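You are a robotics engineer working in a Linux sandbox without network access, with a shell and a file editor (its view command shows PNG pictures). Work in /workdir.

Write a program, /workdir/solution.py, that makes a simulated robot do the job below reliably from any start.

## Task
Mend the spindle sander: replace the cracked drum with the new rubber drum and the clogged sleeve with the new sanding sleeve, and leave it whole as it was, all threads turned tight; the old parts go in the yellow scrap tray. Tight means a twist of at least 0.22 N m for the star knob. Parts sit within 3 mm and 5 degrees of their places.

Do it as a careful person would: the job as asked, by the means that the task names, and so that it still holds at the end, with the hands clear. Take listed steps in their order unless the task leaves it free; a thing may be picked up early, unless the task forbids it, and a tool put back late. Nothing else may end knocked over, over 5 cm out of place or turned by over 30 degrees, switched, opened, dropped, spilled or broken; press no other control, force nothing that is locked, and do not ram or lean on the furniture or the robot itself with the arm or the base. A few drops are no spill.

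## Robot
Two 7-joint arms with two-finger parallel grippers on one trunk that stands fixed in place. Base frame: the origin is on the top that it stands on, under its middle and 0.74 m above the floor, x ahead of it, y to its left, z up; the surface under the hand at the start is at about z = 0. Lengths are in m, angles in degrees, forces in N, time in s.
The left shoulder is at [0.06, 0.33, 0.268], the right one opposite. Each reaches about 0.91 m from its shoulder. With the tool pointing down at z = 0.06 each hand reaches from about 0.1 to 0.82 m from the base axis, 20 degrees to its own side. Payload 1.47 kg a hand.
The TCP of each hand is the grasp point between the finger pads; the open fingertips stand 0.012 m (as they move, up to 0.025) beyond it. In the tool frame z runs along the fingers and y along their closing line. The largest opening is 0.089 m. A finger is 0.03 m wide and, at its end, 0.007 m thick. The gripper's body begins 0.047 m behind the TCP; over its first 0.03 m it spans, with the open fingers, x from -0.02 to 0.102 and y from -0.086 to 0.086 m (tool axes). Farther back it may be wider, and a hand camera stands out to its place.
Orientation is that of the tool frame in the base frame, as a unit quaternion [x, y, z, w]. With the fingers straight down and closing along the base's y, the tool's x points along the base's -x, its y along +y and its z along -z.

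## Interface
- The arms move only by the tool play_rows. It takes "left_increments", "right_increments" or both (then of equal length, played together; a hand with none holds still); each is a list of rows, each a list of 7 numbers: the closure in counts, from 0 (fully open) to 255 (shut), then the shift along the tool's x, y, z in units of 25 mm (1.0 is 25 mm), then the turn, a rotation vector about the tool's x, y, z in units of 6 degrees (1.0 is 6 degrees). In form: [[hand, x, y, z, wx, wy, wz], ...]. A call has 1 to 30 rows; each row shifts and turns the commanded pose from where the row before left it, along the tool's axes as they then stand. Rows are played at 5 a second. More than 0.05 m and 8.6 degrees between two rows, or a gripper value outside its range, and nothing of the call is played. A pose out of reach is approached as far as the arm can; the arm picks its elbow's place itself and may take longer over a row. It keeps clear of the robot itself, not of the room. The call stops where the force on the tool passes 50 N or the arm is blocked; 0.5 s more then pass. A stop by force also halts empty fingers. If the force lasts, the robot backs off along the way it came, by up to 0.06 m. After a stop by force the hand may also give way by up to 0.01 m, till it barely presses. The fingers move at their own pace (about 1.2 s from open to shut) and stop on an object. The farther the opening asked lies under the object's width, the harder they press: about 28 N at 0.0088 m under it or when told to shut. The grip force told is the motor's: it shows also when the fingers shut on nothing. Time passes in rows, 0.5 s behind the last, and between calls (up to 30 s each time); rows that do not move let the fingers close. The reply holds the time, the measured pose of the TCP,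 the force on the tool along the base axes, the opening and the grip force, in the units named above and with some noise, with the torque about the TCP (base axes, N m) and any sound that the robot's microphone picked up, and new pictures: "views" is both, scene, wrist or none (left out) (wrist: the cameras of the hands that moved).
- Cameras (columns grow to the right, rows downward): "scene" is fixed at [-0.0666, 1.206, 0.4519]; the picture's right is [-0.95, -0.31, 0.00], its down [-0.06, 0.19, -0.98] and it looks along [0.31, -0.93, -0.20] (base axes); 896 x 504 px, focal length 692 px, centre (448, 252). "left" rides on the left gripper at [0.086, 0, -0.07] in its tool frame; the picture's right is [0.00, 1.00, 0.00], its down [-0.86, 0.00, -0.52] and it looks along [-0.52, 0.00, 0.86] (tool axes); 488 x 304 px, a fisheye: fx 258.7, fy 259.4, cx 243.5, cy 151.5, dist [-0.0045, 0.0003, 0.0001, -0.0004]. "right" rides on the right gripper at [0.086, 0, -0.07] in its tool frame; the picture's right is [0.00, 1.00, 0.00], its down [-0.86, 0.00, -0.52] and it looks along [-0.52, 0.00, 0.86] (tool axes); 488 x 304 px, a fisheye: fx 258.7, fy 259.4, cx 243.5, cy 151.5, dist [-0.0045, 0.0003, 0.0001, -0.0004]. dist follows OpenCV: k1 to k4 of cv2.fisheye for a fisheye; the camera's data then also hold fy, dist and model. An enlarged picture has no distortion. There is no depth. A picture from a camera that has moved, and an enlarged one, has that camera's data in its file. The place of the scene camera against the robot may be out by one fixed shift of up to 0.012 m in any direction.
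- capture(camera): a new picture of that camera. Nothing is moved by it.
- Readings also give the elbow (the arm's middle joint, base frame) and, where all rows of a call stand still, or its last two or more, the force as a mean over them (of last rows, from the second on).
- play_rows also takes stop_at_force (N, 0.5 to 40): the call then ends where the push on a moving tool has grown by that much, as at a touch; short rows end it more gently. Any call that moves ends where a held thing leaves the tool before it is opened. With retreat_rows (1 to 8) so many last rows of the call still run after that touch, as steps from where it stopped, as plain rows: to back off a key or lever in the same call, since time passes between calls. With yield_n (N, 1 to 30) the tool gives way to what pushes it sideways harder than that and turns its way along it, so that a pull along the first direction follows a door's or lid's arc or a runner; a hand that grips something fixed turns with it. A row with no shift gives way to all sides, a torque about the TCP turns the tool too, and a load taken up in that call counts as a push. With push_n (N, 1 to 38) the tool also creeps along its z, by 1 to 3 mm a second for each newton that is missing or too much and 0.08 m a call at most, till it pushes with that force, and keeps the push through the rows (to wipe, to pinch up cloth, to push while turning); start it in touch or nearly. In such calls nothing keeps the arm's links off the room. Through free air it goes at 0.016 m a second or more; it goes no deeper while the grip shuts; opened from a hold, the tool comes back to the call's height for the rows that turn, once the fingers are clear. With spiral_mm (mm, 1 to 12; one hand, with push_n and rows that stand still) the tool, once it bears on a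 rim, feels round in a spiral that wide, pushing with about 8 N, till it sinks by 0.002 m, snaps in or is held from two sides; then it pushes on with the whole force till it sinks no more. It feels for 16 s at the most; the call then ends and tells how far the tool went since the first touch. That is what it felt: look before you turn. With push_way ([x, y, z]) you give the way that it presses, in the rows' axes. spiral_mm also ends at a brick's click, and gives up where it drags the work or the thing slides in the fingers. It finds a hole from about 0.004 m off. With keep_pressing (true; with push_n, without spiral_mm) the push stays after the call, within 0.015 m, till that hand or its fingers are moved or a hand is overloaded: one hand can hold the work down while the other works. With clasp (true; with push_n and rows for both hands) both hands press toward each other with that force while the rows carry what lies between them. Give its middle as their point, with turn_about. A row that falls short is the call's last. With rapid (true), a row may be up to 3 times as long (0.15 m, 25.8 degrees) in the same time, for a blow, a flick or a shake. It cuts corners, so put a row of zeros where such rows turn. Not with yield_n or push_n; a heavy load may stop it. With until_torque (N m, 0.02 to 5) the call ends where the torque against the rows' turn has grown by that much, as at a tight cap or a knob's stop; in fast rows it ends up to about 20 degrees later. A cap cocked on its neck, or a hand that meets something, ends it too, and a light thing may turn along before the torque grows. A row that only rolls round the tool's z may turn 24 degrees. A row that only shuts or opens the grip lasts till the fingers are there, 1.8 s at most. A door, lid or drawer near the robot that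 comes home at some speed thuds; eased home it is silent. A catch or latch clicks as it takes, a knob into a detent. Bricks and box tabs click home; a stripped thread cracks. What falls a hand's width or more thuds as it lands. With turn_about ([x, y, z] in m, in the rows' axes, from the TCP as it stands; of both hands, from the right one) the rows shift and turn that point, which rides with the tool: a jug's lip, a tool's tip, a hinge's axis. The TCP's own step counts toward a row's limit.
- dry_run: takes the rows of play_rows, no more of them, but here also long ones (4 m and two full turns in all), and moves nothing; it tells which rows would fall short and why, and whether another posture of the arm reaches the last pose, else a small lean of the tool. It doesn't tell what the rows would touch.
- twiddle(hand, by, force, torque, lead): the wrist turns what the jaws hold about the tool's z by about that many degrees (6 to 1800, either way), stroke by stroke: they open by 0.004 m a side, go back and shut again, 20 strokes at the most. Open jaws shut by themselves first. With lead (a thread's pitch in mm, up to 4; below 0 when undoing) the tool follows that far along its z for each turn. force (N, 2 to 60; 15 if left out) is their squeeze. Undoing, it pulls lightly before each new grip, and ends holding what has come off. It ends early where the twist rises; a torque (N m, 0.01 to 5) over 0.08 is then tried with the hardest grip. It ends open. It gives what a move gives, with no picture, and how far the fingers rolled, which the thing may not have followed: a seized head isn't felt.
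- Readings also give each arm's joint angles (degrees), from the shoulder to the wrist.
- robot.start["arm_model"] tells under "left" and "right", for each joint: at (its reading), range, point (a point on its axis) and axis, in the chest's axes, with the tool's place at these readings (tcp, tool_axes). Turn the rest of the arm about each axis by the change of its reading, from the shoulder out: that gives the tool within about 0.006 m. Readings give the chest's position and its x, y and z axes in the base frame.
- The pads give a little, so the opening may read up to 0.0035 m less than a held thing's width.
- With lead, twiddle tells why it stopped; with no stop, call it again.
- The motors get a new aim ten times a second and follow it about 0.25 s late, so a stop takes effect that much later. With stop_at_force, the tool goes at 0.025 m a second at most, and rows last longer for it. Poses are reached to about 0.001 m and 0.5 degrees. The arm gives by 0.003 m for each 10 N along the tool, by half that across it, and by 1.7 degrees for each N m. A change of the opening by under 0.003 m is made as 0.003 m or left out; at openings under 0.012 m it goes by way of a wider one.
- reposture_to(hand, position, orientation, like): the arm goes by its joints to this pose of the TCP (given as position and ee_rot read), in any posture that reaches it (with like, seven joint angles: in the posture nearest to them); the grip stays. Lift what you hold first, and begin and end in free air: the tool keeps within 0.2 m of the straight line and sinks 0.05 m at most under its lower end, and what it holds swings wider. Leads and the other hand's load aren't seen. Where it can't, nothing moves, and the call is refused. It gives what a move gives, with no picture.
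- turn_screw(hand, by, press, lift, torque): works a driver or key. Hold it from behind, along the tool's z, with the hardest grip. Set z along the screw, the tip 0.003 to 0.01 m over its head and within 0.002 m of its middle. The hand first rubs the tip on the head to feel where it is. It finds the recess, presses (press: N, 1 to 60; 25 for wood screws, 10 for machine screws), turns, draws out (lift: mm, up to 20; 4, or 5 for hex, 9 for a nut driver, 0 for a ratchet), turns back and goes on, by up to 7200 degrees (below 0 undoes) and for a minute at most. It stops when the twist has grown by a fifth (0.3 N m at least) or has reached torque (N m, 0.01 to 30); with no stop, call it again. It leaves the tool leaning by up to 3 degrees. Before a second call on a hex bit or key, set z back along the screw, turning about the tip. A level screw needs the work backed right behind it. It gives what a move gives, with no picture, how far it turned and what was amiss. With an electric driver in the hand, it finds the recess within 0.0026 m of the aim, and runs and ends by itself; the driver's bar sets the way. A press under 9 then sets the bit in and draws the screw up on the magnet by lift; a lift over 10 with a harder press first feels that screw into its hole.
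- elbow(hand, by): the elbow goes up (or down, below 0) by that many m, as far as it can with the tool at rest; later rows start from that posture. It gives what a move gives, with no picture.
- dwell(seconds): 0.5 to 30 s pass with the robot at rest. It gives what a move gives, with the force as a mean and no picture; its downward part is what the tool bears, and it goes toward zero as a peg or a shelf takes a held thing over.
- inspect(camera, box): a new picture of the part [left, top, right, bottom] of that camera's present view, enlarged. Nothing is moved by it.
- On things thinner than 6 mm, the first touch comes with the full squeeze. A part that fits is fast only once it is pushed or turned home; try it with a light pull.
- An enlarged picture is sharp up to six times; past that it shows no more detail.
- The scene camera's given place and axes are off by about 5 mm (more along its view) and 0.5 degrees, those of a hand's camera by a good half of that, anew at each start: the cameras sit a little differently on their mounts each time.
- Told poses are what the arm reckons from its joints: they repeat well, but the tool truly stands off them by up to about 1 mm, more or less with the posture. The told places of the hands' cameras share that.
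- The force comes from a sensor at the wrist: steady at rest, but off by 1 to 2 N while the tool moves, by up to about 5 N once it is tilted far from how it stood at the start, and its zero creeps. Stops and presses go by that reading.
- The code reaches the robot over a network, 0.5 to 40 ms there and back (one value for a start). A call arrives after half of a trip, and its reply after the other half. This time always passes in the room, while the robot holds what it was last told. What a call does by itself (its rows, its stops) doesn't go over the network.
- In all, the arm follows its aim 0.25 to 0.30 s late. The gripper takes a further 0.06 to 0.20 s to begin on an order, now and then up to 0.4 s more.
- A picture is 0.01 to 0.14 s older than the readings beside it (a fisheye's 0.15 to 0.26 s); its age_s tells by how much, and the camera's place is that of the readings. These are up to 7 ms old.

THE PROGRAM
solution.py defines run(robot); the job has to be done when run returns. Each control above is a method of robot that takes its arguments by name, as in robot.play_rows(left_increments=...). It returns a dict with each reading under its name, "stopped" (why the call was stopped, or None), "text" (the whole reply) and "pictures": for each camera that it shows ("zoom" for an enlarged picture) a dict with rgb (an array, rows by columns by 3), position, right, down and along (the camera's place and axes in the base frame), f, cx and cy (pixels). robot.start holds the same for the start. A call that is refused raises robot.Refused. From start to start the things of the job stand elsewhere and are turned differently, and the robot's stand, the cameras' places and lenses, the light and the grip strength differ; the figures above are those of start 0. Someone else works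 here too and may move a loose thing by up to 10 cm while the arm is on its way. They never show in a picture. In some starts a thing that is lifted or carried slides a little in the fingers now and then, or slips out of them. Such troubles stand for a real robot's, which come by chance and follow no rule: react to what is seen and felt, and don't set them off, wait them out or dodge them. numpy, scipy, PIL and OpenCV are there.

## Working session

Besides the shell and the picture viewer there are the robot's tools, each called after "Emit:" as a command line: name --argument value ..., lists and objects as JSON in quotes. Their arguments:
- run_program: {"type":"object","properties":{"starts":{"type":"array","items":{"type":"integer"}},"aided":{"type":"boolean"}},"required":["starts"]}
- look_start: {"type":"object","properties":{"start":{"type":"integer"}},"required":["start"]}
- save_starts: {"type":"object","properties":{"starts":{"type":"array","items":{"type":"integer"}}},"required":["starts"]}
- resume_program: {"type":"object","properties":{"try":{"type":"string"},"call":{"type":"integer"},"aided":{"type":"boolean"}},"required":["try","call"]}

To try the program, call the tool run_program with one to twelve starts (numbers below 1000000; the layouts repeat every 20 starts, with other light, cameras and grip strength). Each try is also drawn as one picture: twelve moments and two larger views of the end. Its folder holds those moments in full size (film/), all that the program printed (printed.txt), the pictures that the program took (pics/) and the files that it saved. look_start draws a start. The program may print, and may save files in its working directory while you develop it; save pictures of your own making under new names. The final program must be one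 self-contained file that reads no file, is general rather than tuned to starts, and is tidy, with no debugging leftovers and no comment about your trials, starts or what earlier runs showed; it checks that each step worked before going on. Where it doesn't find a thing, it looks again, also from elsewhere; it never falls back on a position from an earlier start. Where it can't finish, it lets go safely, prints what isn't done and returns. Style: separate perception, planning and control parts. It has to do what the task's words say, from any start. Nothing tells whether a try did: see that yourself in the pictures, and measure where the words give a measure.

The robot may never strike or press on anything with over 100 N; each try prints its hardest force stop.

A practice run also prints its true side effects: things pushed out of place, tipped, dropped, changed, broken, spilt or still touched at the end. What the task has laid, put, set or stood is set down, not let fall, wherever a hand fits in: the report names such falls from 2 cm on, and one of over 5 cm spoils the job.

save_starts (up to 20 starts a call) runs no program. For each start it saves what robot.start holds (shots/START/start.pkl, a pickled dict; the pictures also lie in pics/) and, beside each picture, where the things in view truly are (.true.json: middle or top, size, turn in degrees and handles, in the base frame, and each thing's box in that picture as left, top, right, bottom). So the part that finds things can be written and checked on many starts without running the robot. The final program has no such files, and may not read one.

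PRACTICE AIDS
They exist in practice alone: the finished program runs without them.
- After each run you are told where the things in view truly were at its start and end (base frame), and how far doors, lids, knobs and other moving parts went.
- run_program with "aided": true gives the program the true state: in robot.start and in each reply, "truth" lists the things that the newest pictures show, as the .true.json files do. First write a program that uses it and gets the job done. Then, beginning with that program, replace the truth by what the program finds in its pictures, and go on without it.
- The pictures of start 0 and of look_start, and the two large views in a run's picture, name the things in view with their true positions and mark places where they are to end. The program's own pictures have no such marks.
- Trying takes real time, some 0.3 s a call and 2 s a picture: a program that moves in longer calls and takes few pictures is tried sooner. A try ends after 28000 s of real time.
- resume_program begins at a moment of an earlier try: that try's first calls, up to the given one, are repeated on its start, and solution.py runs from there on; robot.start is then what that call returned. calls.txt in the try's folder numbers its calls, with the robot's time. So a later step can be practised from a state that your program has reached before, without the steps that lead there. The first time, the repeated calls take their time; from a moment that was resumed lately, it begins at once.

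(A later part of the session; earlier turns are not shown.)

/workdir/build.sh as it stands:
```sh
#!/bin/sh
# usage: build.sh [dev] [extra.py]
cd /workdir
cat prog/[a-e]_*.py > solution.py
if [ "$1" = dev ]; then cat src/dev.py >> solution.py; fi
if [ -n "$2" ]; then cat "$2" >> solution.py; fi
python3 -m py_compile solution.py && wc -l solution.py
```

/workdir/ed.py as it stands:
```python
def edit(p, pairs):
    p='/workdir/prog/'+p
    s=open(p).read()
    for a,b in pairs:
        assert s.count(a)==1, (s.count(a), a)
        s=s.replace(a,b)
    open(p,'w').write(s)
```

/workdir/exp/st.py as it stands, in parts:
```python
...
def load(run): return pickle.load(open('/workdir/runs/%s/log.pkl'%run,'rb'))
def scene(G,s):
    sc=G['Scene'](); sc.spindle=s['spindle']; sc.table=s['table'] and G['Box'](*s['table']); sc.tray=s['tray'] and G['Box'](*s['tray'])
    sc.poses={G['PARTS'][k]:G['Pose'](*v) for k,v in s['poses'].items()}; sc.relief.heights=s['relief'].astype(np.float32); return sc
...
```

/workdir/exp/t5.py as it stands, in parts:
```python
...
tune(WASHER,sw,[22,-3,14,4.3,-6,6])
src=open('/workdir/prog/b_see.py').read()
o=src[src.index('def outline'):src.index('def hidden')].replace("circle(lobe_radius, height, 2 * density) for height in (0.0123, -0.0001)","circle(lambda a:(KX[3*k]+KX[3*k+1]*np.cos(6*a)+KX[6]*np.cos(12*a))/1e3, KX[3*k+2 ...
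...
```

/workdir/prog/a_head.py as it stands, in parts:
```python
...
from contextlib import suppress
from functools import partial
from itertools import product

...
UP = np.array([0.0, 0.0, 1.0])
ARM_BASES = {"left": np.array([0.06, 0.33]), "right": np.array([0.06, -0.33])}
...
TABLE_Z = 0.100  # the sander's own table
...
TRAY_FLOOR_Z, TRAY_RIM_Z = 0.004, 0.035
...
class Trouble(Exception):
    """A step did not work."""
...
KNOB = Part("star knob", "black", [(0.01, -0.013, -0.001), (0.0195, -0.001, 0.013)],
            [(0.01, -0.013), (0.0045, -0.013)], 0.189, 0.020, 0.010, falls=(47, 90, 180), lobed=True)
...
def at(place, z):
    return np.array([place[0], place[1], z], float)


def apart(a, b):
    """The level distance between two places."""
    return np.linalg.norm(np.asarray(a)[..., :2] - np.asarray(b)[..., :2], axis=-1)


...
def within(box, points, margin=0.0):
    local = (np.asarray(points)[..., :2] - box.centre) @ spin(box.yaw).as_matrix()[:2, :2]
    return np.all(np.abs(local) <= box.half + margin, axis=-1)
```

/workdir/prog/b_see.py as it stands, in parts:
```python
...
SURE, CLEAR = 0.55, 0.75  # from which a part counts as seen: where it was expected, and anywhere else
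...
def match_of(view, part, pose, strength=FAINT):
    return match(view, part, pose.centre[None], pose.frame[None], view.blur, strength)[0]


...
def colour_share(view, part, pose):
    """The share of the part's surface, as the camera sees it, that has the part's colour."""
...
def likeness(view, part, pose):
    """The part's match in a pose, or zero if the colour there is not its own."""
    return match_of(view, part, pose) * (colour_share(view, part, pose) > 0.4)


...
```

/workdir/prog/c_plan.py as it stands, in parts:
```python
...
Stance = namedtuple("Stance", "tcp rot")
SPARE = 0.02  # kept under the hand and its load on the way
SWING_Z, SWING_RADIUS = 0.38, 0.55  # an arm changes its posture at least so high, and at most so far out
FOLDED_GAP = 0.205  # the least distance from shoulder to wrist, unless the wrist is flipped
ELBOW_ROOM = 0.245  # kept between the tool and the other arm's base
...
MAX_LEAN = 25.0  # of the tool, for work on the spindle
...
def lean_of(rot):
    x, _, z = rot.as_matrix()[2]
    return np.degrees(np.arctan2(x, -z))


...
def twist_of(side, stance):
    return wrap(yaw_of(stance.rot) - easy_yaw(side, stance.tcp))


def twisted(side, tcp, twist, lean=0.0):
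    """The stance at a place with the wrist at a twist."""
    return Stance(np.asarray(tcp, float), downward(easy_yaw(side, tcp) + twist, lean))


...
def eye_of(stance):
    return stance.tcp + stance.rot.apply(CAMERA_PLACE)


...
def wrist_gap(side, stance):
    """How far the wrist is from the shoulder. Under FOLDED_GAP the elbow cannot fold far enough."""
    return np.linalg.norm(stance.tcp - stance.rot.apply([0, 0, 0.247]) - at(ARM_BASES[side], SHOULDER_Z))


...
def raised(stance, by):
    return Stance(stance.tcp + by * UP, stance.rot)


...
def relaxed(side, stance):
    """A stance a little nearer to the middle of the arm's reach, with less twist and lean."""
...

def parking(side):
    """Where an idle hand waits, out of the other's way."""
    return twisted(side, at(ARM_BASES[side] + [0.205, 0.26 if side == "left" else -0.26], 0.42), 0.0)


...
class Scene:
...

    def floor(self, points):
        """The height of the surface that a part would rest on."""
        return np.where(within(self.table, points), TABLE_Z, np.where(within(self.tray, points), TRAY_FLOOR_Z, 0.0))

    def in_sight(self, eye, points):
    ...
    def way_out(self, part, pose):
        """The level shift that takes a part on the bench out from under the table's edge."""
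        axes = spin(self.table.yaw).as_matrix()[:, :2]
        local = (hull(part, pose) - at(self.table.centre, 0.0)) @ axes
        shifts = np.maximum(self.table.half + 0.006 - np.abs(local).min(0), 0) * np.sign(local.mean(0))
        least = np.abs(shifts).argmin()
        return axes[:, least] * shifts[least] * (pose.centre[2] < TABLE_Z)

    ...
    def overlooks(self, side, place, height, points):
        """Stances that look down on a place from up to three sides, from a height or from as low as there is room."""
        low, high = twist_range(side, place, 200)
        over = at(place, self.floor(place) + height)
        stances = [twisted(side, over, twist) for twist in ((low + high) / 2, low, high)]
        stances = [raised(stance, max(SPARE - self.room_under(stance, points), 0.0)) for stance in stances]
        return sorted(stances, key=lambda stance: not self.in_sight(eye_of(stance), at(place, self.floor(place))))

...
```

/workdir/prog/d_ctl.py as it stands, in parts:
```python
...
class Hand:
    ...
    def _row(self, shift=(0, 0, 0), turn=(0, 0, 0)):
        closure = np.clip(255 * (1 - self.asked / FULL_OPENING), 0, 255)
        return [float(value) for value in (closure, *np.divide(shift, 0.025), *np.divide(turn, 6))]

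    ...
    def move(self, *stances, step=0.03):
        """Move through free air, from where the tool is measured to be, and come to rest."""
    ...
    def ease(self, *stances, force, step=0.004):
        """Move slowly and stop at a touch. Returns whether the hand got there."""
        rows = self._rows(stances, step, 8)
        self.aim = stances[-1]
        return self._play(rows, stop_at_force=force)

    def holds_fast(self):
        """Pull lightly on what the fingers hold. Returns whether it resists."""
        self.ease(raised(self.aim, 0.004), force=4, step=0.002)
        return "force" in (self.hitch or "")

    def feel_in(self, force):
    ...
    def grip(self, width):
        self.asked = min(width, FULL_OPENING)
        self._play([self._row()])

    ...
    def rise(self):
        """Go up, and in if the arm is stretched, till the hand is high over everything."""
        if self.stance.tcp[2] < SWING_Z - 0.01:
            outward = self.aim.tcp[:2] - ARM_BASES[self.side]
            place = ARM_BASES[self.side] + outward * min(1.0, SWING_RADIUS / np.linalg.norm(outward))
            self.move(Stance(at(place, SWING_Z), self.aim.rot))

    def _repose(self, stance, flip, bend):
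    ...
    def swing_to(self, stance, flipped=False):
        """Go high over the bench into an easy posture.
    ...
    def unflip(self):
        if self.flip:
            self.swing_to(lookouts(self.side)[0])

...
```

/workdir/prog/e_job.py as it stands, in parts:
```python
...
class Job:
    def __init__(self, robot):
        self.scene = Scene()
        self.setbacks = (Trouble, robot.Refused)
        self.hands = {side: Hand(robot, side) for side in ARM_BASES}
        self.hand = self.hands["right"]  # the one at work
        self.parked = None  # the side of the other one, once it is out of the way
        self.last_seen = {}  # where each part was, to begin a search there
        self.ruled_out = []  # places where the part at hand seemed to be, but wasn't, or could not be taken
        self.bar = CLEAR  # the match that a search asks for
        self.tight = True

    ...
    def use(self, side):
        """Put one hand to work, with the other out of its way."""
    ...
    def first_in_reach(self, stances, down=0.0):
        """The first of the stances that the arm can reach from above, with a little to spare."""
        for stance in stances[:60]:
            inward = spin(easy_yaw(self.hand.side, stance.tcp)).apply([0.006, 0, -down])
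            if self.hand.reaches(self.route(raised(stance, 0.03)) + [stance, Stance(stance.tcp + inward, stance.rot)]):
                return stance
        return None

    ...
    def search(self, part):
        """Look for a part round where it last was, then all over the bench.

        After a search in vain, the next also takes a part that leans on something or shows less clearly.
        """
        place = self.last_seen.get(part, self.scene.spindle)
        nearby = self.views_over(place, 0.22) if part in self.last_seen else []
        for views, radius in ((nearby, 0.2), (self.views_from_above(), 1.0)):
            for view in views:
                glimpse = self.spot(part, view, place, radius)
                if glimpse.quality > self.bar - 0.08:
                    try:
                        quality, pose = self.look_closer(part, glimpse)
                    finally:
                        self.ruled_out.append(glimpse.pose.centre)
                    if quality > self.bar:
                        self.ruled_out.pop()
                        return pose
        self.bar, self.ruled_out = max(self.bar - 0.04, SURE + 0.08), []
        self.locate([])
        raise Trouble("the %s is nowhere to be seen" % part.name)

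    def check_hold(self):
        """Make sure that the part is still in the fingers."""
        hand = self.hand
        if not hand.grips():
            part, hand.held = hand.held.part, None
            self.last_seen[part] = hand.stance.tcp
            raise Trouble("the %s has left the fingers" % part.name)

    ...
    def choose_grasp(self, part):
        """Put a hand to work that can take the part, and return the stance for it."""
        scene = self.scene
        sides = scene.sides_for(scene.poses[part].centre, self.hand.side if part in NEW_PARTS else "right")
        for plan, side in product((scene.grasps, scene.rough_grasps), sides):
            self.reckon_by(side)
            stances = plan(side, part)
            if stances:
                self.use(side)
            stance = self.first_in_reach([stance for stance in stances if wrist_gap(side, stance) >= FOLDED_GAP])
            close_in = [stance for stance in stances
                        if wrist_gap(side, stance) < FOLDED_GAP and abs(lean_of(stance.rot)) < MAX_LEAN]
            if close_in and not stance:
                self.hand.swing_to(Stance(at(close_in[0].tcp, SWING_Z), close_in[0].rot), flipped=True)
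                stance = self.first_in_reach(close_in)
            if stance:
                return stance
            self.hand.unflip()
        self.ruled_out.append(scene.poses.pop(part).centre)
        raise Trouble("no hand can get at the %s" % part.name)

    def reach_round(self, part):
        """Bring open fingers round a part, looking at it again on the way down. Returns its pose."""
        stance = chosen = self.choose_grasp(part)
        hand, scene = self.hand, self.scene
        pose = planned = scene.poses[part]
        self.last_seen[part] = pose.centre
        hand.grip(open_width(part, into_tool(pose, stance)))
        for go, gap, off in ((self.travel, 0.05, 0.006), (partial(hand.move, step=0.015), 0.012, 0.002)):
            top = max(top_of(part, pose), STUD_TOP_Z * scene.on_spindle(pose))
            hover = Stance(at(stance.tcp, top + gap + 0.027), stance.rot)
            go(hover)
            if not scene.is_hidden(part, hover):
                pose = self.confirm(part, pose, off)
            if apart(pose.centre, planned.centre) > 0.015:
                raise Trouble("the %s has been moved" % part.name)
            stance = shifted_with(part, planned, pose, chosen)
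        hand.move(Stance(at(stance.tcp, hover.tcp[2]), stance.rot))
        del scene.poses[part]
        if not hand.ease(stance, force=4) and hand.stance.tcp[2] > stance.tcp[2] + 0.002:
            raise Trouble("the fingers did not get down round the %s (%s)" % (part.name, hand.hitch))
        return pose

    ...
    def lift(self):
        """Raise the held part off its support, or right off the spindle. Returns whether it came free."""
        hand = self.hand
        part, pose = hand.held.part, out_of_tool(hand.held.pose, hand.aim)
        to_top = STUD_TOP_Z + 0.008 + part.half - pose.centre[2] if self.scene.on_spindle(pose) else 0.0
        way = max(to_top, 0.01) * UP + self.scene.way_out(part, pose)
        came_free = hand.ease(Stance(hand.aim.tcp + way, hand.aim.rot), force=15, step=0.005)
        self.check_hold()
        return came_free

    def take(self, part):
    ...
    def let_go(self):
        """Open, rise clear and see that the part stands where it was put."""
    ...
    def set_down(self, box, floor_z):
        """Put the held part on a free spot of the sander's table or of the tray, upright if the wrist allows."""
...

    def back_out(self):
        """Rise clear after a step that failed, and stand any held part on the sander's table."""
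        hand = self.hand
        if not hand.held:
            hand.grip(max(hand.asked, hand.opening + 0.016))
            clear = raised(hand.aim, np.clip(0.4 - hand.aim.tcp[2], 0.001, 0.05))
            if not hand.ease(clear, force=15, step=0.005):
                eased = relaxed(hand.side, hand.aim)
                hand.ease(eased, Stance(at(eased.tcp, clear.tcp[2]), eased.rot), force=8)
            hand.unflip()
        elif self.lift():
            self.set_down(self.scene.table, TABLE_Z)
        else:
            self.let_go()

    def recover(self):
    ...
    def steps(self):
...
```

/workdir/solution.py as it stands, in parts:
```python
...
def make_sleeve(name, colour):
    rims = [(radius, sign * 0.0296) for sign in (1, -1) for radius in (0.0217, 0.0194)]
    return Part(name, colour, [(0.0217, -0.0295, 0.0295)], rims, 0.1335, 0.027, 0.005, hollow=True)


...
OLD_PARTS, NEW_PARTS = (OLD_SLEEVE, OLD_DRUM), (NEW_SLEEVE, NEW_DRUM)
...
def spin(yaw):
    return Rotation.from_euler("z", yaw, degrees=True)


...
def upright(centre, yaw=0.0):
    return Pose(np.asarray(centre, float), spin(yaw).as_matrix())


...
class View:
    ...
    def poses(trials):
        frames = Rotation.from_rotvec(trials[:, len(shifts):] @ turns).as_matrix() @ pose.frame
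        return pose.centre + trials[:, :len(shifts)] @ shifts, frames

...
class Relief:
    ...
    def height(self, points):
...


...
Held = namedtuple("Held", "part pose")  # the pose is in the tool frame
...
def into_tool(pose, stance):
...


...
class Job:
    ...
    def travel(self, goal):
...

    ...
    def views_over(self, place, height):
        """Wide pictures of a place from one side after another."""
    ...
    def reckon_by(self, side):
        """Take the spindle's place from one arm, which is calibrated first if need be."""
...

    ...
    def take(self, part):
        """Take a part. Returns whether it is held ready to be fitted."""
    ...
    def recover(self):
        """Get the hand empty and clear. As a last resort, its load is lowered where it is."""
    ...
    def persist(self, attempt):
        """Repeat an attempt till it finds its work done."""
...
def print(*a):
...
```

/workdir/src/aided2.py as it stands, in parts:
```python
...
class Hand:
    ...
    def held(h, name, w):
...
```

```bash
cd /workdir; cat > /tmp/e.py <<'P'
from ed import edit
edit('b_see.py', [
('''    """The part's match in a pose, or zero if the colour there is not its own."""
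    return match_of(view, part, pose) * (colour_share(view, part, pose) > 0.4)
''','''    """The part's match in a pose, lessened if too little there has its colour."""
    return match_of(view, part, pose) * min(colour_share(view, part, pose) / 0.65, 1.0)
''')])
edit('c_plan.py', [
('''SWING_Z, SWING_RADIUS = 0.38, 0.55  # an arm changes its posture at least so high, and at most so far out
''','''SWING_Z, SWING_RADII = 0.38, (0.2, 0.55)  # an arm changes its posture at least so high, and so far from its base
'''),
('''def parking(side):
''','''def aloft(side, stance):
    """A stance high over another, moved in or out to where the arm is neither stretched nor folded."""
    outward = stance.tcp[:2] - ARM_BASES[side]
    radius = np.linalg.norm(outward)
    return Stance(at(ARM_BASES[side] + outward * np.clip(radius, *SWING_RADII) / radius, SWING_Z), stance.rot)


def by_posture(side, stances):
    """The stances in groups that one posture of the arm serves, each with whether its wrist is flipped."""
    groups = {}
    for stance in stances:
        flip = np.copysign(wrist_gap(side, stance) < FOLDED_GAP, twist_of(side, stance))
        if not flip or abs(lean_of(stance.rot)) < MAX_LEAN:
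            groups.setdefault(flip, []).append(stance)
    return [(groups[flip], bool(flip)) for flip in sorted(groups, key=abs)]


def parking(side):
'''),
('''    def floor(self, points):
        """The height of the surface that a part would rest on."""
        return np.where(within(self.table, points), TABLE_Z, np.where(within(self.tray, points), TRAY_FLOOR_Z, 0.0))
''','''    def floor(self, point):
        """The height of the surface under a point."""
        if within(self.table, point) and point[2] > TABLE_Z:
            return TABLE_Z
        return TRAY_FLOOR_Z if within(self.tray, point) else 0.0
'''),
('''        over = at(place, self.floor(place) + height)
        stances = [twisted(side, over, twist) for twist in ((low + high) / 2, low, high)]
''','''        foot = at(place, self.floor(at(place, SWING_Z)))
        stances = [twisted(side, foot + height * UP, twist) for twist in ((low + high) / 2, low, high)]
'''),
('eye_of(stance), at(place, self.floor(place))))','eye_of(stance), foot))'),
])
edit('d_ctl.py', [
('''    def holds_fast(self):
        """Pull lightly on what the fingers hold. Returns whether it resists."""
        self.ease(raised(self.aim, 0.004), force=4, step=0.002)
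        return "force" in (self.hitch or "")
''','''    def descend(self, stance):
        """Go gently to a stance at which nothing should be touched, and come to rest."""
        if not self.ease(stance, force=6, step=0.005):
            raise Trouble("the %s hand was stopped on its way down (%s)" % (self.side, self.hitch))
        self.move(stance)

    def is_resisted(self, shift, force, step):
        """Move slowly by a shift. Returns whether a force ended the move."""
        self.ease(Stance(self.aim.tcp + shift, self.aim.rot), force=force, step=step)
        return "force" in (self.hitch or "")

    def holds_fast(self):
        """Pull lightly on what the fingers hold. Returns whether it resists."""
        return self.is_resisted(0.004 * UP, 4, 0.002)
'''),
('''        """Go up, and in if the arm is stretched, till the hand is high over everything."""
        if self.stance.tcp[2] < SWING_Z - 0.01:
            outward = self.aim.tcp[:2] - ARM_BASES[self.side]
            place = ARM_BASES[self.side] + outward * min(1.0, SWING_RADIUS / np.linalg.norm(outward))
            self.move(Stance(at(place, SWING_Z), self.aim.rot))
''','''        """Go up till the hand is high over everything; straight up at first, unless the arm is stretched."""
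        if self.stance.tcp[2] < SWING_Z - 0.01:
            stretched = apart(self.aim.tcp, ARM_BASES[self.side]) > SWING_RADII[1]
            straight = 0.0 if stretched else max(SWING_Z - 0.1 - self.aim.tcp[2], 0.0)
            self.move(raised(self.aim, straight), aloft(self.side, self.aim))
'''),
])
edit('e_job.py', [
('''                        self.ruled_out.pop()
                        return pose
''','''                        self.bar, self.ruled_out = CLEAR, self.ruled_out[:-1]
                        return pose
'''),
('''            stances = plan(side, part)
            if stances:
                self.use(side)
            stance = self.first_in_reach([stance for stance in stances if wrist_gap(side, stance) >= FOLDED_GAP])
            close_in = [stance for stance in stances
                        if wrist_gap(side, stance) < FOLDED_GAP and abs(lean_of(stance.rot)) < MAX_LEAN]
            if close_in and not stance:
                self.hand.swing_to(Stance(at(close_in[0].tcp, SWING_Z), close_in[0].rot), flipped=True)
                stance = self.first_in_reach(close_in)
            if stance:
                return stance
            self.hand.unflip()
''','''            for stances, flipped in by_posture(side, plan(side, part)):
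                self.use(side)
                if flipped:
                    self.hand.swing_to(aloft(side, stances[0]), flipped)
                stance = self.first_in_reach(stances)
                if stance:
                    return stance
                self.hand.unflip()
'''),
('(partial(hand.move, step=0.015), 0.012, 0.002)','(hand.descend, 0.012, 0.002)'),
('''        way = max(to_top, 0.01) * UP + self.scene.way_out(part, pose)
        came_free = hand.ease(Stance(hand.aim.tcp + way, hand.aim.rot), force=15, step=0.005)
        self.check_hold()
        return came_free
''','''        stuck = hand.is_resisted(max(to_top, 0.01) * UP + self.scene.way_out(part, pose), 15, 0.005)
        self.check_hold()
        return not stuck
'''),
('''    def back_out(self):
        """Rise clear after a step that failed, and stand any held part on the sander's table."""
        hand = self.hand
        if not hand.held:
            hand.grip(max(hand.asked, hand.opening + 0.016))
            clear = raised(hand.aim, np.clip(0.4 - hand.aim.tcp[2], 0.001, 0.05))
            if not hand.ease(clear, force=15, step=0.005):
                eased = relaxed(hand.side, hand.aim)
                hand.ease(eased, Stance(at(eased.tcp, clear.tcp[2]), eased.rot), force=8)
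            hand.unflip()
        elif self.lift():
            self.set_down(self.scene.table, TABLE_Z)
        else:
            self.let_go()
''','''    def lower_load(self):
        """Lower the held part where it is, till it rests on something and can be let go of."""
        hand = self.hand
        hand.ease(Stance(at(hand.aim.tcp, 0.02), hand.aim.rot), force=4)
        self.last_seen[hand.held.part], hand.held = hand.stance.tcp, None

    def back_out(self):
        """Rise clear after a step that failed, and stand any held part on the sander's table."""
        hand = self.hand
        if hand.held and not self.lift():
            self.lower_load()
        if not hand.held:
            hand.grip(max(hand.asked, hand.opening + 0.016))
        clear = raised(hand.aim, np.clip(0.4 - hand.aim.tcp[2], 0.001, 0.05))
        if not hand.ease(clear, force=15, step=0.005):
            eased = relaxed(hand.side, hand.aim)
            hand.ease(eased, Stance(at(eased.tcp, clear.tcp[2]), eased.rot), force=8)
        hand.unflip()
        if hand.held:
            self.set_down(self.scene.table, TABLE_Z)
'''),
('''        hand = self.hand
        if hand.held:
            hand.ease(Stance(at(hand.aim.tcp, 0.02), hand.aim.rot), force=4)
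            self.last_seen[hand.held.part], hand.held = hand.stance.tcp, None
        self.back_out()
''','''        if self.hand.held:
            self.lower_load()
        self.back_out()
'''),
])
edit('a_head.py', [('from functools import partial\n','')])
P
python3 - < /tmp/e.py; ./build.sh dev; grep -n "floor(" prog/*.py; sed -n 1,12p runs/034_start134/calls.txt; ls exp/*.py | tr '\n' ' '
```

```text
1957 solution.py
prog/c_plan.py:258:    def floor(self, point):
prog/c_plan.py:378:        foot = at(place, self.floor(at(place, SWING_Z)))
prog/c_plan.py:392:        sunk = max(self.floor(pose.centre) + 0.0045 - middle[2] - lowest, 0.0)
prog/e_job.py:334:            height = pose.centre[2] if self.scene.on_spindle(pose) else self.scene.floor(pose.centre) + part.half
1 3.7 s reposture_to
2 4.9 s play_rows
3 6.1 s play_rows
4 10.2 s reposture_to
5 11.3 s play_rows
6 12.1 s play_rows
7 12.1 s dry_run
8 13.3 s play_rows
9 13.3 s capture
10 14.5 s play_rows
11 14.5 s dry_run
12 18.7 s play_rows
exp/_inj.py exp/cal.py exp/cal2.py exp/col.py exp/cover.py exp/cover2.py exp/ex1.py exp/ex2.py exp/ex3.py exp/ex4.py exp/ex5.py exp/ex6.py exp/ex7.py exp/flip1.py exp/flip2.py exp/g1.py exp/ik1.py exp/inject.py exp/j4.py exp/k1.py exp/pics.py exp/q1.py exp/q2.py exp/q3.py exp/q4.py exp/r1.py exp/r10.py exp/r2.py exp/r3.py exp/r4.py exp/r5.py exp/r6.py exp/r7.py exp/r8.py exp/r9.py exp/s1.py exp/st.py exp/t1.py exp/t2.py exp/t3.py exp/t4.py exp/t5.py exp/t6.py exp/t7.py exp/x_elbow.py exp/x_park.py 
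```

```bash
cd /workdir; cat > exp/x_spots.py <<'P'

# ---- development test: empty-handed grasps at hard spots
import zlib as _z
def _run(robot):
    rng = np.random.default_rng(_z.crc32(np.ascontiguousarray(robot.start['pictures']['scene']['rgb']).tobytes()))
    job = Job(robot); sc = job.scene
    job.persist(job.survey)
    for s in ('right', 'left'): job.reckon_by(s)
    ghost = make_sleeve('ghost', 'red')
    def confirm(self, part, pose, off=0): return pose
    def close_on(self, part, pose): self.hand.held = Held(part, into_tool(pose, self.hand.stance))
    Job.confirm, Job.close_on, Job.check_hold = confirm, close_on, lambda self: None
    done = 0
    for _ in range(3000):
        src = sc.poses[NEW_PARTS[rng.integers(2)]].centre
        spot = src + spin(rng.uniform(0, 360)).apply([rng.uniform(0.04, 0.1), 0, 0])
        if within(sc.table, spot, 0.016) or apart(spot, ARM_BASES['left']) < 0.1 or apart(spot, [0, 0]) < 0.08: continue
        if any(apart(spot, p.centre) < 0.05 for p in sc.poses.values()): continue
        if not (apart(spot, ARM_BASES['left']) < 0.17 or within(sc.table, spot, 0.04)): continue
        if sc.relief.height(spot) > 0.12: continue
        for st in job.views_over(spot, 0.15): pass
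        out = []
        sc.variety = 0
        for attempt in range(3):
            sc.poses[ghost] = upright(spot)
            n0 = robot.n
            try:
                ready = job.take(ghost); h = job.hand
                job.travel(twisted(h.side, at(sc.spindle, 0.3), 0))
                h.held = None; out.append('OK %s ready=%s' % (h.side, ready)); break
            except job.setbacks as t:
                out.append('#%d %s' % (robot.n, str(t)[:60])); job.hand.held = None; sc.variety += 1; job.recover()
                if 'no hand' in str(t): break
        sc.poses.pop(ghost, None)
        gap = (np.abs(spot[:2] - sc.table.centre) - sc.table.half).max()
        print('SPOT', spot[:2].round(3), 'base %.3f table %.3f' % (apart(spot, ARM_BASES['left']), gap), '#%d' % n0, ' | '.join(out))
        done += 1
        if done >= 10: break
P
./build.sh dev exp/x_spots.py; grep -n "^def run\|^_run\|^def _run" solution.py
```

```text
1995 solution.py
1872:def run(robot):
1951:_run = run
1952:def run(robot):
1961:def _run(robot):
```

Emit:
run_program --starts '[134,123,129,132]' --aided true

```text
start 134: the program ran to its end; ended at 760 s after 518 calls; force stops 0; side effects: none; picture: runs/035_start134/film.png
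truly, at the start (base frame, m): new rubber drum middle [0.199, 0.302, 0.03], turned 83.0 degrees; new sanding sleeve middle [0.3, 0.279, 0.03], turned -62.0 degrees; clamp washer middle [0.165, 0.08, 0.17], turned -90.0 degrees; star knob middle [0.165, 0.08, 0.189], turned -90.0 degrees; clogged sleeve middle [0.165, 0.08, 0.134], turned -90.0 degrees; yellow scrap tray top [0.17, -0.175, 0.004], turned -90.0 degrees; leaflet middle [0.449, -0.121, 0.133], turned -82.0 degrees; yellow scrap tray middle [0.17, -0.175, 0.018], turned -90.0 degrees
truly, at the end (base frame, m): new rubber drum middle [0.199, 0.302, 0.03], turned 83.0 degrees; new sanding sleeve middle [0.3, 0.279, 0.03], turned -62.0 degrees; clamp washer middle [0.165, 0.08, 0.17], turned -90.0 degrees; star knob middle [0.165, 0.08, 0.189], turned -90.0 degrees; clogged sleeve middle [0.165, 0.08, 0.134], turned -90.0 degrees; yellow scrap tray top [0.17, -0.175, 0.004], turned -90.0 degrees; spindle sander middle [0.17, 0.08, 0.093], turned -90.0 degrees; yellow scrap tray middle [0.17, -0.175, 0.018], turned -90.0 degrees; leaflet middle [0.449, -0.121, 0.133], turned -82.0 degrees; long side board middle [0.135, -0.756, 0.031], turned 0.0 degrees
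SPOT [0.157 0.272] base 0.113 table 0.074 #88 #180 no hand can get at the ghost
SPOT [0.177 0.226] base 0.157 table 0.028 #195 OK left ready=True
SPOT [0.16  0.247] base 0.130 table 0.048 #227 OK left ready=True
SPOT [0.193 0.252] base 0.154 table 0.054 #280 OK left ready=True
SPOT [0.294 0.196] base 0.270 table 0.038 #321 OK left ready=True
SPOT [0.149 0.264] base 0.110 table 0.066 #336 #404 no hand can get at the ghost
SPOT [0.195 0.382] base 0.145 table 0.184 #414 OK left ready=True
SPOT [0.244 0.236] base 0.207 table 0.038 #436 OK left ready=True
SPOT [0.173 0.253] base 0.136 table 0.055 #459 OK left ready=True
SPOT [0.188 0.242] base 0.156 table 0.043 #494 OK left ready=True

start 123: the program ran to its end; ended at 672 s after 458 calls; force stops 0; side effects: none; picture: runs/035_start123/film.png
truly, at the start (base frame, m): new rubber drum middle [0.374, 0.276, 0.03], turned 75.0 degrees; new sanding sleeve middle [0.191, 0.287, 0.03], turned -52.0 degrees; clamp washer middle [0.215, 0.08, 0.17], turned -90.0 degrees; star knob middle [0.215, 0.08, 0.189], turned -90.0 degrees; clogged sleeve middle [0.215, 0.08, 0.134], turned -90.0 degrees; yellow scrap tray top [0.22, -0.175, 0.004], turned -90.0 degrees; spindle sander middle [0.22, 0.08, 0.093], turned -90.0 degrees; leaflet middle [0.461, -0.233, 0.133], turned -99.0 degrees
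truly, at the end (base frame, m): new rubber drum middle [0.374, 0.276, 0.03], turned 75.0 degrees; new sanding sleeve middle [0.191, 0.287, 0.03], turned -52.0 degrees; clamp washer middle [0.215, 0.08, 0.17], turned -90.0 degrees; star knob middle [0.215, 0.08, 0.189], turned -90.0 degrees; clogged sleeve middle [0.215, 0.08, 0.134], turned -90.0 degrees; yellow scrap tray top [0.22, -0.175, 0.004], turned -90.0 degrees; long side board middle [0.185, -0.756, 0.031], turned 0.0 degrees
SPOT [0.225 0.224] base 0.196 table 0.028 #92 OK left ready=True
SPOT [0.29  0.235] base 0.249 table 0.039 #127 OK left ready=True
SPOT [0.339 0.192] base 0.312 table 0.035 #149 OK left ready=True
SPOT [0.17  0.218] base 0.157 table 0.021 #170 OK left ready=False
SPOT [0.189 0.219] base 0.170 table 0.023 #203 OK left ready=False
SPOT [0.209 0.346] base 0.150 table 0.150 #235 OK left ready=True
SPOT [0.177 0.348] base 0.118 table 0.152 #250 OK left ready=False
SPOT [0.161 0.218] base 0.151 table 0.022 #317 OK left ready=False
SPOT [0.305 0.22 ] base 0.268 table 0.024 #351 OK left ready=True
SPOT [0.167 0.333] base 0.108 table 0.136 #370 #456 no hand can get at the ghost

start 129: the program ran to its end; ended at 581 s after 343 calls; force stops 0; side effects: none; picture: runs/035_start129/film.png
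truly, at the start (base frame, m): new rubber drum middle [0.082, 0.139, 0.03], turned 166.0 degrees; new sanding sleeve middle [0.262, 0.287, 0.03], turned 128.0 degrees; clamp washer middle [0.265, 0.08, 0.17], turned -90.0 degrees; star knob middle [0.265, 0.08, 0.189], turned -90.0 degrees; clogged sleeve middle [0.265, 0.08, 0.134], turned -90.0 degrees; yellow scrap tray top [0.27, -0.175, 0.004], turned -90.0 degrees; leaflet middle [0.522, -0.083, 0.133], turned -99.0 degrees; spindle sander middle [0.27, 0.08, 0.093], turned -90.0 degrees; yellow scrap tray middle [0.27, -0.175, 0.018], turned -90.0 degrees
truly, at the end (base frame, m): new rubber drum middle [0.082, 0.139, 0.03], turned 166.0 degrees; new sanding sleeve middle [0.262, 0.287, 0.03], turned 128.0 degrees; clamp washer middle [0.265, 0.08, 0.17], turned -90.0 degrees; star knob middle [0.265, 0.08, 0.189], turned -90.0 degrees; clogged sleeve middle [0.265, 0.08, 0.134], turned -90.0 degrees; yellow scrap tray top [0.27, -0.175, 0.004], turned -90.0 degrees; spindle sander middle [0.27, 0.08, 0.093], turned -90.0 degrees; leaflet middle [0.522, -0.083, 0.133], turned -99.0 degrees; yellow scrap tray middle [0.27, -0.175, 0.018], turned -90.0 degrees; long side board middle [0.235, -0.756, 0.031], turned 0.0 degrees; long side board middle [0.235, -0.802, 0.031], turned 0.0 degrees
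SPOT [0.186 0.321] base 0.127 table 0.126 #124 OK left ready=True
SPOT [0.195 0.321] base 0.135 table 0.126 #143 OK left ready=True
SPOT [0.225 0.214] base 0.201 table 0.020 #164 OK left ready=False
SPOT [0.143 0.131] base 0.215 table 0.033 #188 OK left ready=True
SPOT [0.042 0.177] base 0.154 table 0.134 #211 OK left ready=True
SPOT [0.19  0.273] base 0.142 table 0.078 #228 OK left ready=True
SPOT [0.22  0.336] base 0.160 table 0.141 #250 OK left ready=True
SPOT [0.128 0.217] base 0.132 table 0.048 #271 OK left ready=True
SPOT [0.097 0.19 ] base 0.145 table 0.079 #300 OK left ready=True
SPOT [0.13  0.193] base 0.154 table 0.046 #322 OK left ready=True

start 132: the program ran to its end; ended at 529 s after 323 calls; force stops 0; side effects: none; picture: runs/035_start132/film.png
truly, at the start (base frame, m): new rubber drum middle [0.166, 0.243, 0.03], turned -37.0 degrees; new sanding sleeve middle [0.276, 0.211, 0.03], turned -132.0 degrees; clamp washer middle [0.265, 0.03, 0.17], turned -90.0 degrees; star knob middle [0.265, 0.03, 0.189], turned -90.0 degrees; clogged sleeve middle [0.265, 0.03, 0.134], turned -90.0 degrees; yellow scrap tray top [0.27, -0.225, 0.004], turned -90.0 degrees; spindle sander middle [0.27, 0.03, 0.093], turned -90.0 degrees
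truly, at the end (base frame, m): new rubber drum middle [0.166, 0.243, 0.03], turned -37.0 degrees; new sanding sleeve middle [0.276, 0.211, 0.03], turned -132.0 degrees; clamp washer middle [0.265, 0.03, 0.17], turned -90.0 degrees; star knob middle [0.265, 0.03, 0.189], turned -90.0 degrees; clogged sleeve middle [0.265, 0.03, 0.134], turned -90.0 degrees; yellow scrap tray top [0.27, -0.225, 0.004], turned -90.0 degrees; spindle sander middle [0.27, 0.03, 0.093], turned -90.0 degrees; yellow scrap tray middle [0.27, -0.225, 0.018], turned -90.0 degrees; leaflet middle [0.568, -0.195, 0.133], turned -93.0 degrees; long side board middle [0.235, -0.806, 0.031], turned 0.0 degrees
SPOT [0.153 0.151] base 0.201 table 0.021 #93 OK left ready=True
SPOT [0.07  0.225] base 0.105 table 0.104 #108 OK left ready=True
SPOT [0.175 0.317] base 0.116 table 0.172 #129 OK left ready=True
SPOT [0.084 0.187] base 0.145 table 0.089 #152 OK left ready=True
SPOT [0.218 0.292] base 0.163 table 0.147 #174 OK left ready=True
SPOT [0.346 0.176] base 0.325 table 0.031 #196 OK left ready=True
SPOT [0.079 0.2  ] base 0.132 table 0.094 #216 OK left ready=True
SPOT [0.104 0.227] base 0.112 table 0.082 #246 OK left ready=False
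SPOT [0.096 0.193] base 0.142 table 0.077 #292 OK left ready=True
SPOT [0.183 0.185] base 0.190 table 0.040 #314 OK left ready=True
```

```bash
cd /workdir; cat > exp/t8.py <<'P'
import pickle,glob,numpy as np
n=0
for path in sorted(glob.glob('runs/*/log.pkl')):
    run=path.split('/')[1]
    if run[:3] in('035',): continue
    try: L=pickle.load(open(path,'rb'))
    except Exception: continue
    first={};last={};touched=set();S=None;st=None;full=False
    for e in L:
        d=e[4]
        if 'left_position' in d: st=d
        for t in d.get('truth',[]):
            if 'centre' not in t: continue
            k=t['name'];c=np.array(t['centre'])
            if k=='star knob' and S is None: S=c
            if k=='new sanding sleeve' and c[2]>0.1: full=True
            if not k.startswith('new') and 'tray' not in k: continue
            first.setdefault(k,c)
            if any(st[s+'_grasp_force']>3 and np.linalg.norm(c-st[s+'_position'])<0.06 for s in('left','right')): touched.add(k)
            if k not in touched: last[k]=c
    n+=full
    for k in last:
        if np.linalg.norm(last[k]-first[k])>0.02:
            c=last[k]; print(run,k,first[k][:2],'->',c,'d %.3f base %.3f table %.3f mast %.3f'%(np.linalg.norm(c-first[k]),np.linalg.norm(c[:2]-[.06,.33]),(np.abs(c[:2]-S[:2])-[.09,.115]).max(),np.linalg.norm(c[:2])))
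print(n,'runs that got to the new sleeve')
P
timeout 550 python3 exp/t8.py
```

```text
013_start14 new rubber drum [0.199 0.302] -> [0.185 0.26  0.03 ] d 0.044 base 0.143 table 0.065 mast 0.319
015_start46 new rubber drum [0.159 0.204] -> [0.196 0.157 0.03 ] d 0.060 base 0.220 table 0.112 mast 0.251
017_start37 new rubber drum [0.166 0.236] -> [0.1  0.19 0.03] d 0.080 base 0.146 table 0.045 mast 0.215
021_start71 new rubber drum [0.409 0.237] -> [0.42  0.142 0.03 ] d 0.096 base 0.406 table 0.065 mast 0.443
021_start76 new rubber drum [0.383 0.266] -> [0.294 0.221 0.03 ] d 0.100 base 0.258 table 0.026 mast 0.368
022_start86 new sanding sleeve [0.257 0.128] -> [0.329 0.101 0.03 ] d 0.077 base 0.353 table 0.056 mast 0.344
022_start88 new rubber drum [0.236 0.158] -> [0.299 0.146 0.03 ] d 0.064 base 0.302 table 0.101 mast 0.333
023_start83 new sanding sleeve [0.191 0.287] -> [0.263 0.349 0.03 ] d 0.095 base 0.204 table 0.154 mast 0.437
023_start93 new rubber drum [0.163 0.256] -> [0.114 0.19  0.03 ] d 0.082 base 0.150 table 0.095 mast 0.222
024_start84 new sanding sleeve [0.32  0.392] -> [0.403 0.425 0.03 ] d 0.089 base 0.356 table 0.180 mast 0.586
025_start89 new rubber drum [0.082 0.139] -> [0.117 0.227 0.03 ] d 0.095 base 0.118 table 0.058 mast 0.255
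026_start102 new sanding sleeve [0.184 0.211] -> [0.254 0.219 0.03 ] d 0.070 base 0.224 table 0.174 mast 0.335
031_start123 new sanding sleeve [0.191 0.287] -> [0.155 0.22  0.03 ] d 0.076 base 0.145 table 0.025 mast 0.269
032_start123 new sanding sleeve [0.191 0.287] -> [0.232 0.216 0.03 ] d 0.082 base 0.206 table 0.021 mast 0.317
034_start134 new rubber drum [0.199 0.302] -> [0.181 0.239 0.03 ] d 0.066 base 0.151 table 0.044 mast 0.300
034_start136 new rubber drum [0.383 0.266] -> [0.355 0.323 0.03 ] d 0.064 base 0.295 table 0.128 mast 0.480
92 runs that got to the new sleeve
```

```bash
cd /workdir; grep -n "twiddle" runs/034_start127/log.txt | cut -c1-420; cat > exp/x_loose.py <<'P'

# ---- development test: how much twist the tightened knob takes
def _run(robot):
    job = Job(robot)
    for name, step in job.steps(): step()
    pose = job.reach_round(KNOB); hand = job.hand
    hand.grip(KNOB.width - KNOB.squeeze)
    r0 = robot.dwell(seconds=1)[hand.side + '_moment'][2]
    out = []
    for k in range(24):
        hand.aim = Stance(hand.aim.tcp, hand.aim.rot * spin(-1.0))
        rep = robot.play_rows(**{hand.side + '_increments': [hand._row(turn=(0, 0, -1.0)), hand._row(), hand._row()]})
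        out.append(round(rep[hand.side + '_moment'][2] - r0, 2))
    print('LOOSEN', out)
P
./build.sh dev exp/x_loose.py
```

```text
451:  #367 r twiddle {'by': 720, 'force': 30, 'torque': 0.4, 'lead': 1.25} t597 p[0.2651, -0.0696, 0.2101] yaw93 F[0.9, 0.2, -0.8] M[-0.02, 0.13, -0.02] o0.0585 g0 J[19, -30, 28, 144, 16, 63, 125] the twist at the wrist rose to the torque asked for {'fingers rolled': 16.0, 'strokes': 2}
1971 solution.py
```

Emit:
run_program --starts '[137,138]' --aided true

```text
start 137: the program ran to its end; ended at 662 s after 416 calls; force stops 0; side effects: ss knob is still touched; picture: runs/036_start137/film.png
truly, at the start (base frame, m): new rubber drum middle [0.166, 0.236, 0.03], turned 98.0 degrees; new sanding sleeve middle [0.304, 0.265, 0.03], turned -27.0 degrees; clamp washer middle [0.215, 0.03, 0.17], turned -90.0 degrees; star knob middle [0.215, 0.03, 0.189], turned -90.0 degrees; clogged sleeve middle [0.215, 0.03, 0.134], turned -90.0 degrees; yellow scrap tray top [0.22, -0.225, 0.004], turned -90.0 degrees; leaflet middle [0.453, -0.298, 0.133], turned -89.0 degrees
truly, at the end (base frame, m): new rubber drum middle [0.215, 0.03, 0.134], turned 44.0 degrees; new sanding sleeve middle [0.215, 0.029, 0.134], turned -76.0 degrees; clamp washer middle [0.216, 0.03, 0.17], turned -90.0 degrees; star knob middle [0.215, 0.03, 0.189], turned 136.0 degrees; cracked drum middle [0.242, -0.258, 0.034], turned -135.0 degrees; clogged sleeve middle [0.251, -0.178, 0.034], turned -118.0 degrees; yellow scrap tray top [0.22, -0.225, 0.004], turned -90.0 degrees; spindle sander middle [0.22, 0.03, 0.093], turned -90.0 degrees; yellow scrap tray middle [0.22, -0.225, 0.018], turned -90.0 degrees; leaflet middle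 [0.453, -0.298, 0.133], turned -89.0 degrees
LOOSEN [-0.05, -0.44, -0.02, -0.4, -0.39, -0.24, -0.17, -0.21, -0.33, -0.27, -0.09, -0.18, -0.19, -0.26, -0.21, -0.14, -0.18, -0.17, -0.16, -0.15, -0.16, -0.16, -0.16, -0.16]

start 138: the program ran to its end; ended at 707 s after 463 calls; force stops 0; side effects: ss knob is still touched; picture: runs/036_start138/film.png
truly, at the start (base frame, m): new rubber drum middle [0.107, 0.194, 0.03], turned -139.0 degrees; new sanding sleeve middle [0.261, 0.093, 0.03], turned 64.0 degrees; clamp washer middle [0.265, -0.07, 0.17], turned -90.0 degrees; star knob middle [0.265, -0.07, 0.189], turned -90.0 degrees; clogged sleeve middle [0.265, -0.07, 0.134], turned -90.0 degrees; yellow scrap tray top [0.27, -0.325, 0.004], turned -90.0 degrees; spindle sander middle [0.27, -0.07, 0.093], turned -90.0 degrees; leaflet middle [0.589, -0.337, 0.133], turned -91.0 degrees; yellow scrap tray middle [0.27, -0.325, 0.018], turned -90.0 degrees
truly, at the end (base frame, m): new rubber drum middle [0.265, -0.07, 0.134], turned -156.0 degrees; new sanding sleeve middle [0.265, -0.07, 0.134], turned -83.0 degrees; clamp washer middle [0.266, -0.07, 0.17], turned -92.0 degrees; star knob middle [0.265, -0.07, 0.189], turned 119.0 degrees; cracked drum middle [0.307, -0.37, 0.034], turned -151.0 degrees; clogged sleeve middle [0.294, -0.29, 0.034], turned -132.0 degrees; yellow scrap tray top [0.27, -0.325, 0.004], turned -90.0 degrees; spindle sander middle [0.27, -0.07, 0.093], turned -90.0 degrees; yellow scrap tray middle [0.27, -0.325, 0.018], turned -90.0 degrees; leaflet middle [0.589, -0.337, 0.133], turned -91.0 degrees
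Trying again: the new rubber drum is not where it was expected
LOOSEN [-0.14, -0.41, -0.05, -0.44, -0.5, -0.51, -0.11, -0.48, -0.07, -0.21, -0.25, -0.27, -0.25, -0.09, -0.15, -0.29, -0.17, -0.29, -0.13, -0.12, -0.12, -0.19, -0.24, -0.21]
```

Emit:
run_program --starts '[127,129,130]' --aided true

```text
start 127: the program ran to its end; ended at 718 s after 450 calls; force stops 0; side effects: ss knob is still touched; picture: runs/037_start127/film.png
truly, at the start (base frame, m): new rubber drum middle [0.257, 0.127, 0.03], turned -147.0 degrees; new sanding sleeve middle [0.328, 0.238, 0.03], turned -1.0 degrees; clamp washer middle [0.265, -0.07, 0.17], turned -90.0 degrees; star knob middle [0.265, -0.07, 0.189], turned -90.0 degrees; clogged sleeve middle [0.265, -0.07, 0.134], turned -90.0 degrees; yellow scrap tray top [0.27, -0.325, 0.004], turned -90.0 degrees; leaflet middle [0.531, -0.176, 0.133], turned -98.0 degrees; spindle sander middle [0.27, -0.07, 0.093], turned -90.0 degrees; yellow scrap tray middle [0.27, -0.325, 0.018], turned -90.0 degrees
truly, at the end (base frame, m): new rubber drum middle [0.265, -0.07, 0.134], turned 105.0 degrees; new sanding sleeve middle [0.266, -0.071, 0.134], turned -45.0 degrees; clamp washer middle [0.265, -0.069, 0.17], turned -91.0 degrees; star knob middle [0.265, -0.07, 0.189], turned 122.0 degrees; cracked drum middle [0.305, -0.376, 0.034], turned -167.0 degrees; clogged sleeve middle [0.292, -0.296, 0.034], turned -133.0 degrees; spindle sander middle [0.27, -0.07, 0.093], turned -90.0 degrees; leaflet middle [0.531, -0.176, 0.133], turned -98.0 degrees; yellow scrap tray middle [0.27, -0.325, 0.018], turned -90.0 degrees
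Trying again: the cracked drum has left the fingers
LOOSEN [0.0, 0.43, 0.32, 0.19, 0.17, 0.04, 0.15, 0.08, 0.14, 0.13, 0.14, 0.24, 0.28, 0.33, 0.22, 0.2, 0.15, 0.16, 0.19, 0.2, 0.18, 0.2, 0.17, 0.2]

start 129: the program ran to its end; ended at 703 s after 448 calls; force stops 0; side effects: ss knob is still touched; picture: runs/037_start129/film.png
truly, at the start (base frame, m): new rubber drum middle [0.082, 0.139, 0.03], turned 166.0 degrees; new sanding sleeve middle [0.262, 0.287, 0.03], turned 128.0 degrees; clamp washer middle [0.265, 0.08, 0.17], turned -90.0 degrees; star knob middle [0.265, 0.08, 0.189], turned -90.0 degrees; clogged sleeve middle [0.265, 0.08, 0.134], turned -90.0 degrees; yellow scrap tray top [0.27, -0.175, 0.004], turned -90.0 degrees; leaflet middle [0.522, -0.083, 0.133], turned -99.0 degrees; spindle sander middle [0.27, 0.08, 0.093], turned -90.0 degrees; yellow scrap tray middle [0.27, -0.175, 0.018], turned -90.0 degrees
truly, at the end (base frame, m): new rubber drum middle [0.265, 0.08, 0.134], turned -158.0 degrees; new sanding sleeve middle [0.265, 0.081, 0.134], turned 85.0 degrees; clamp washer middle [0.265, 0.081, 0.17], turned -89.0 degrees; star knob middle [0.265, 0.08, 0.189], turned 133.0 degrees; cracked drum middle [0.237, -0.156, 0.034], turned -109.0 degrees; clogged sleeve middle [0.292, -0.203, 0.034], turned -126.0 degrees; spindle sander middle [0.27, 0.08, 0.093], turned -90.0 degrees; leaflet middle [0.522, -0.083, 0.133], turned -99.0 degrees; yellow scrap tray middle [0.27, -0.175, 0.018], turned -90.0 degrees
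LOOSEN [-0.02, -0.19, -0.13, 0.04, -0.01, 0.05, -0.13, -0.02, -0.05, -0.02, -0.03, 0.03, 0.04, 0.01, 0.05, 0.05, 0.06, 0.06, 0.06, 0.07, 0.07, 0.08, 0.08, 0.07]

start 130: the program ran to its end; ended at 803 s after 557 calls; force stops 0; side effects: ss knob is still touched; picture: runs/037_start130/film.png
truly, at the start (base frame, m): new rubber drum middle [0.363, 0.388, 0.03], turned -111.0 degrees; new sanding sleeve middle [0.275, 0.362, 0.03], turned -60.0 degrees; clamp washer middle [0.215, 0.13, 0.17], turned -90.0 degrees; star knob middle [0.215, 0.13, 0.189], turned -90.0 degrees; clogged sleeve middle [0.215, 0.13, 0.134], turned -90.0 degrees; yellow scrap tray top [0.22, -0.125, 0.004], turned -90.0 degrees; leaflet middle [0.505, -0.103, 0.133], turned -91.0 degrees; spindle sander middle [0.22, 0.13, 0.093], turned -90.0 degrees
truly, at the end (base frame, m): new rubber drum middle [0.215, 0.131, 0.134], turned 179.0 degrees; new sanding sleeve middle [0.214, 0.131, 0.134], turned -125.0 degrees; clamp washer middle [0.215, 0.13, 0.17], turned -97.0 degrees; star knob middle [0.215, 0.13, 0.189], turned -80.0 degrees; cracked drum middle [0.201, -0.09, 0.034], turned -132.0 degrees; clogged sleeve middle [0.245, -0.153, 0.034], turned -118.0 degrees; yellow scrap tray top [0.22, -0.125, 0.004], turned -90.0 degrees; spindle sander middle [0.22, 0.13, 0.093], turned -90.0 degrees; yellow scrap tray middle [0.22, -0.125, 0.018], turned -90.0 degrees; leaflet middle [0.505, -0.103, 0.133], turned -91.0 degrees
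Trying again: the new rubber drum is not where it was expected
LOOSEN [-0.26, -0.38, -0.19, -0.03, -0.26, -0.14, -0.3, -0.15, -0.19, -0.18, -0.15, -0.2, -0.11, -0.17, -0.12, -0.12, -0.1, -0.09, -0.09, -0.11, -0.08, -0.1, -0.08, -0.09]
```

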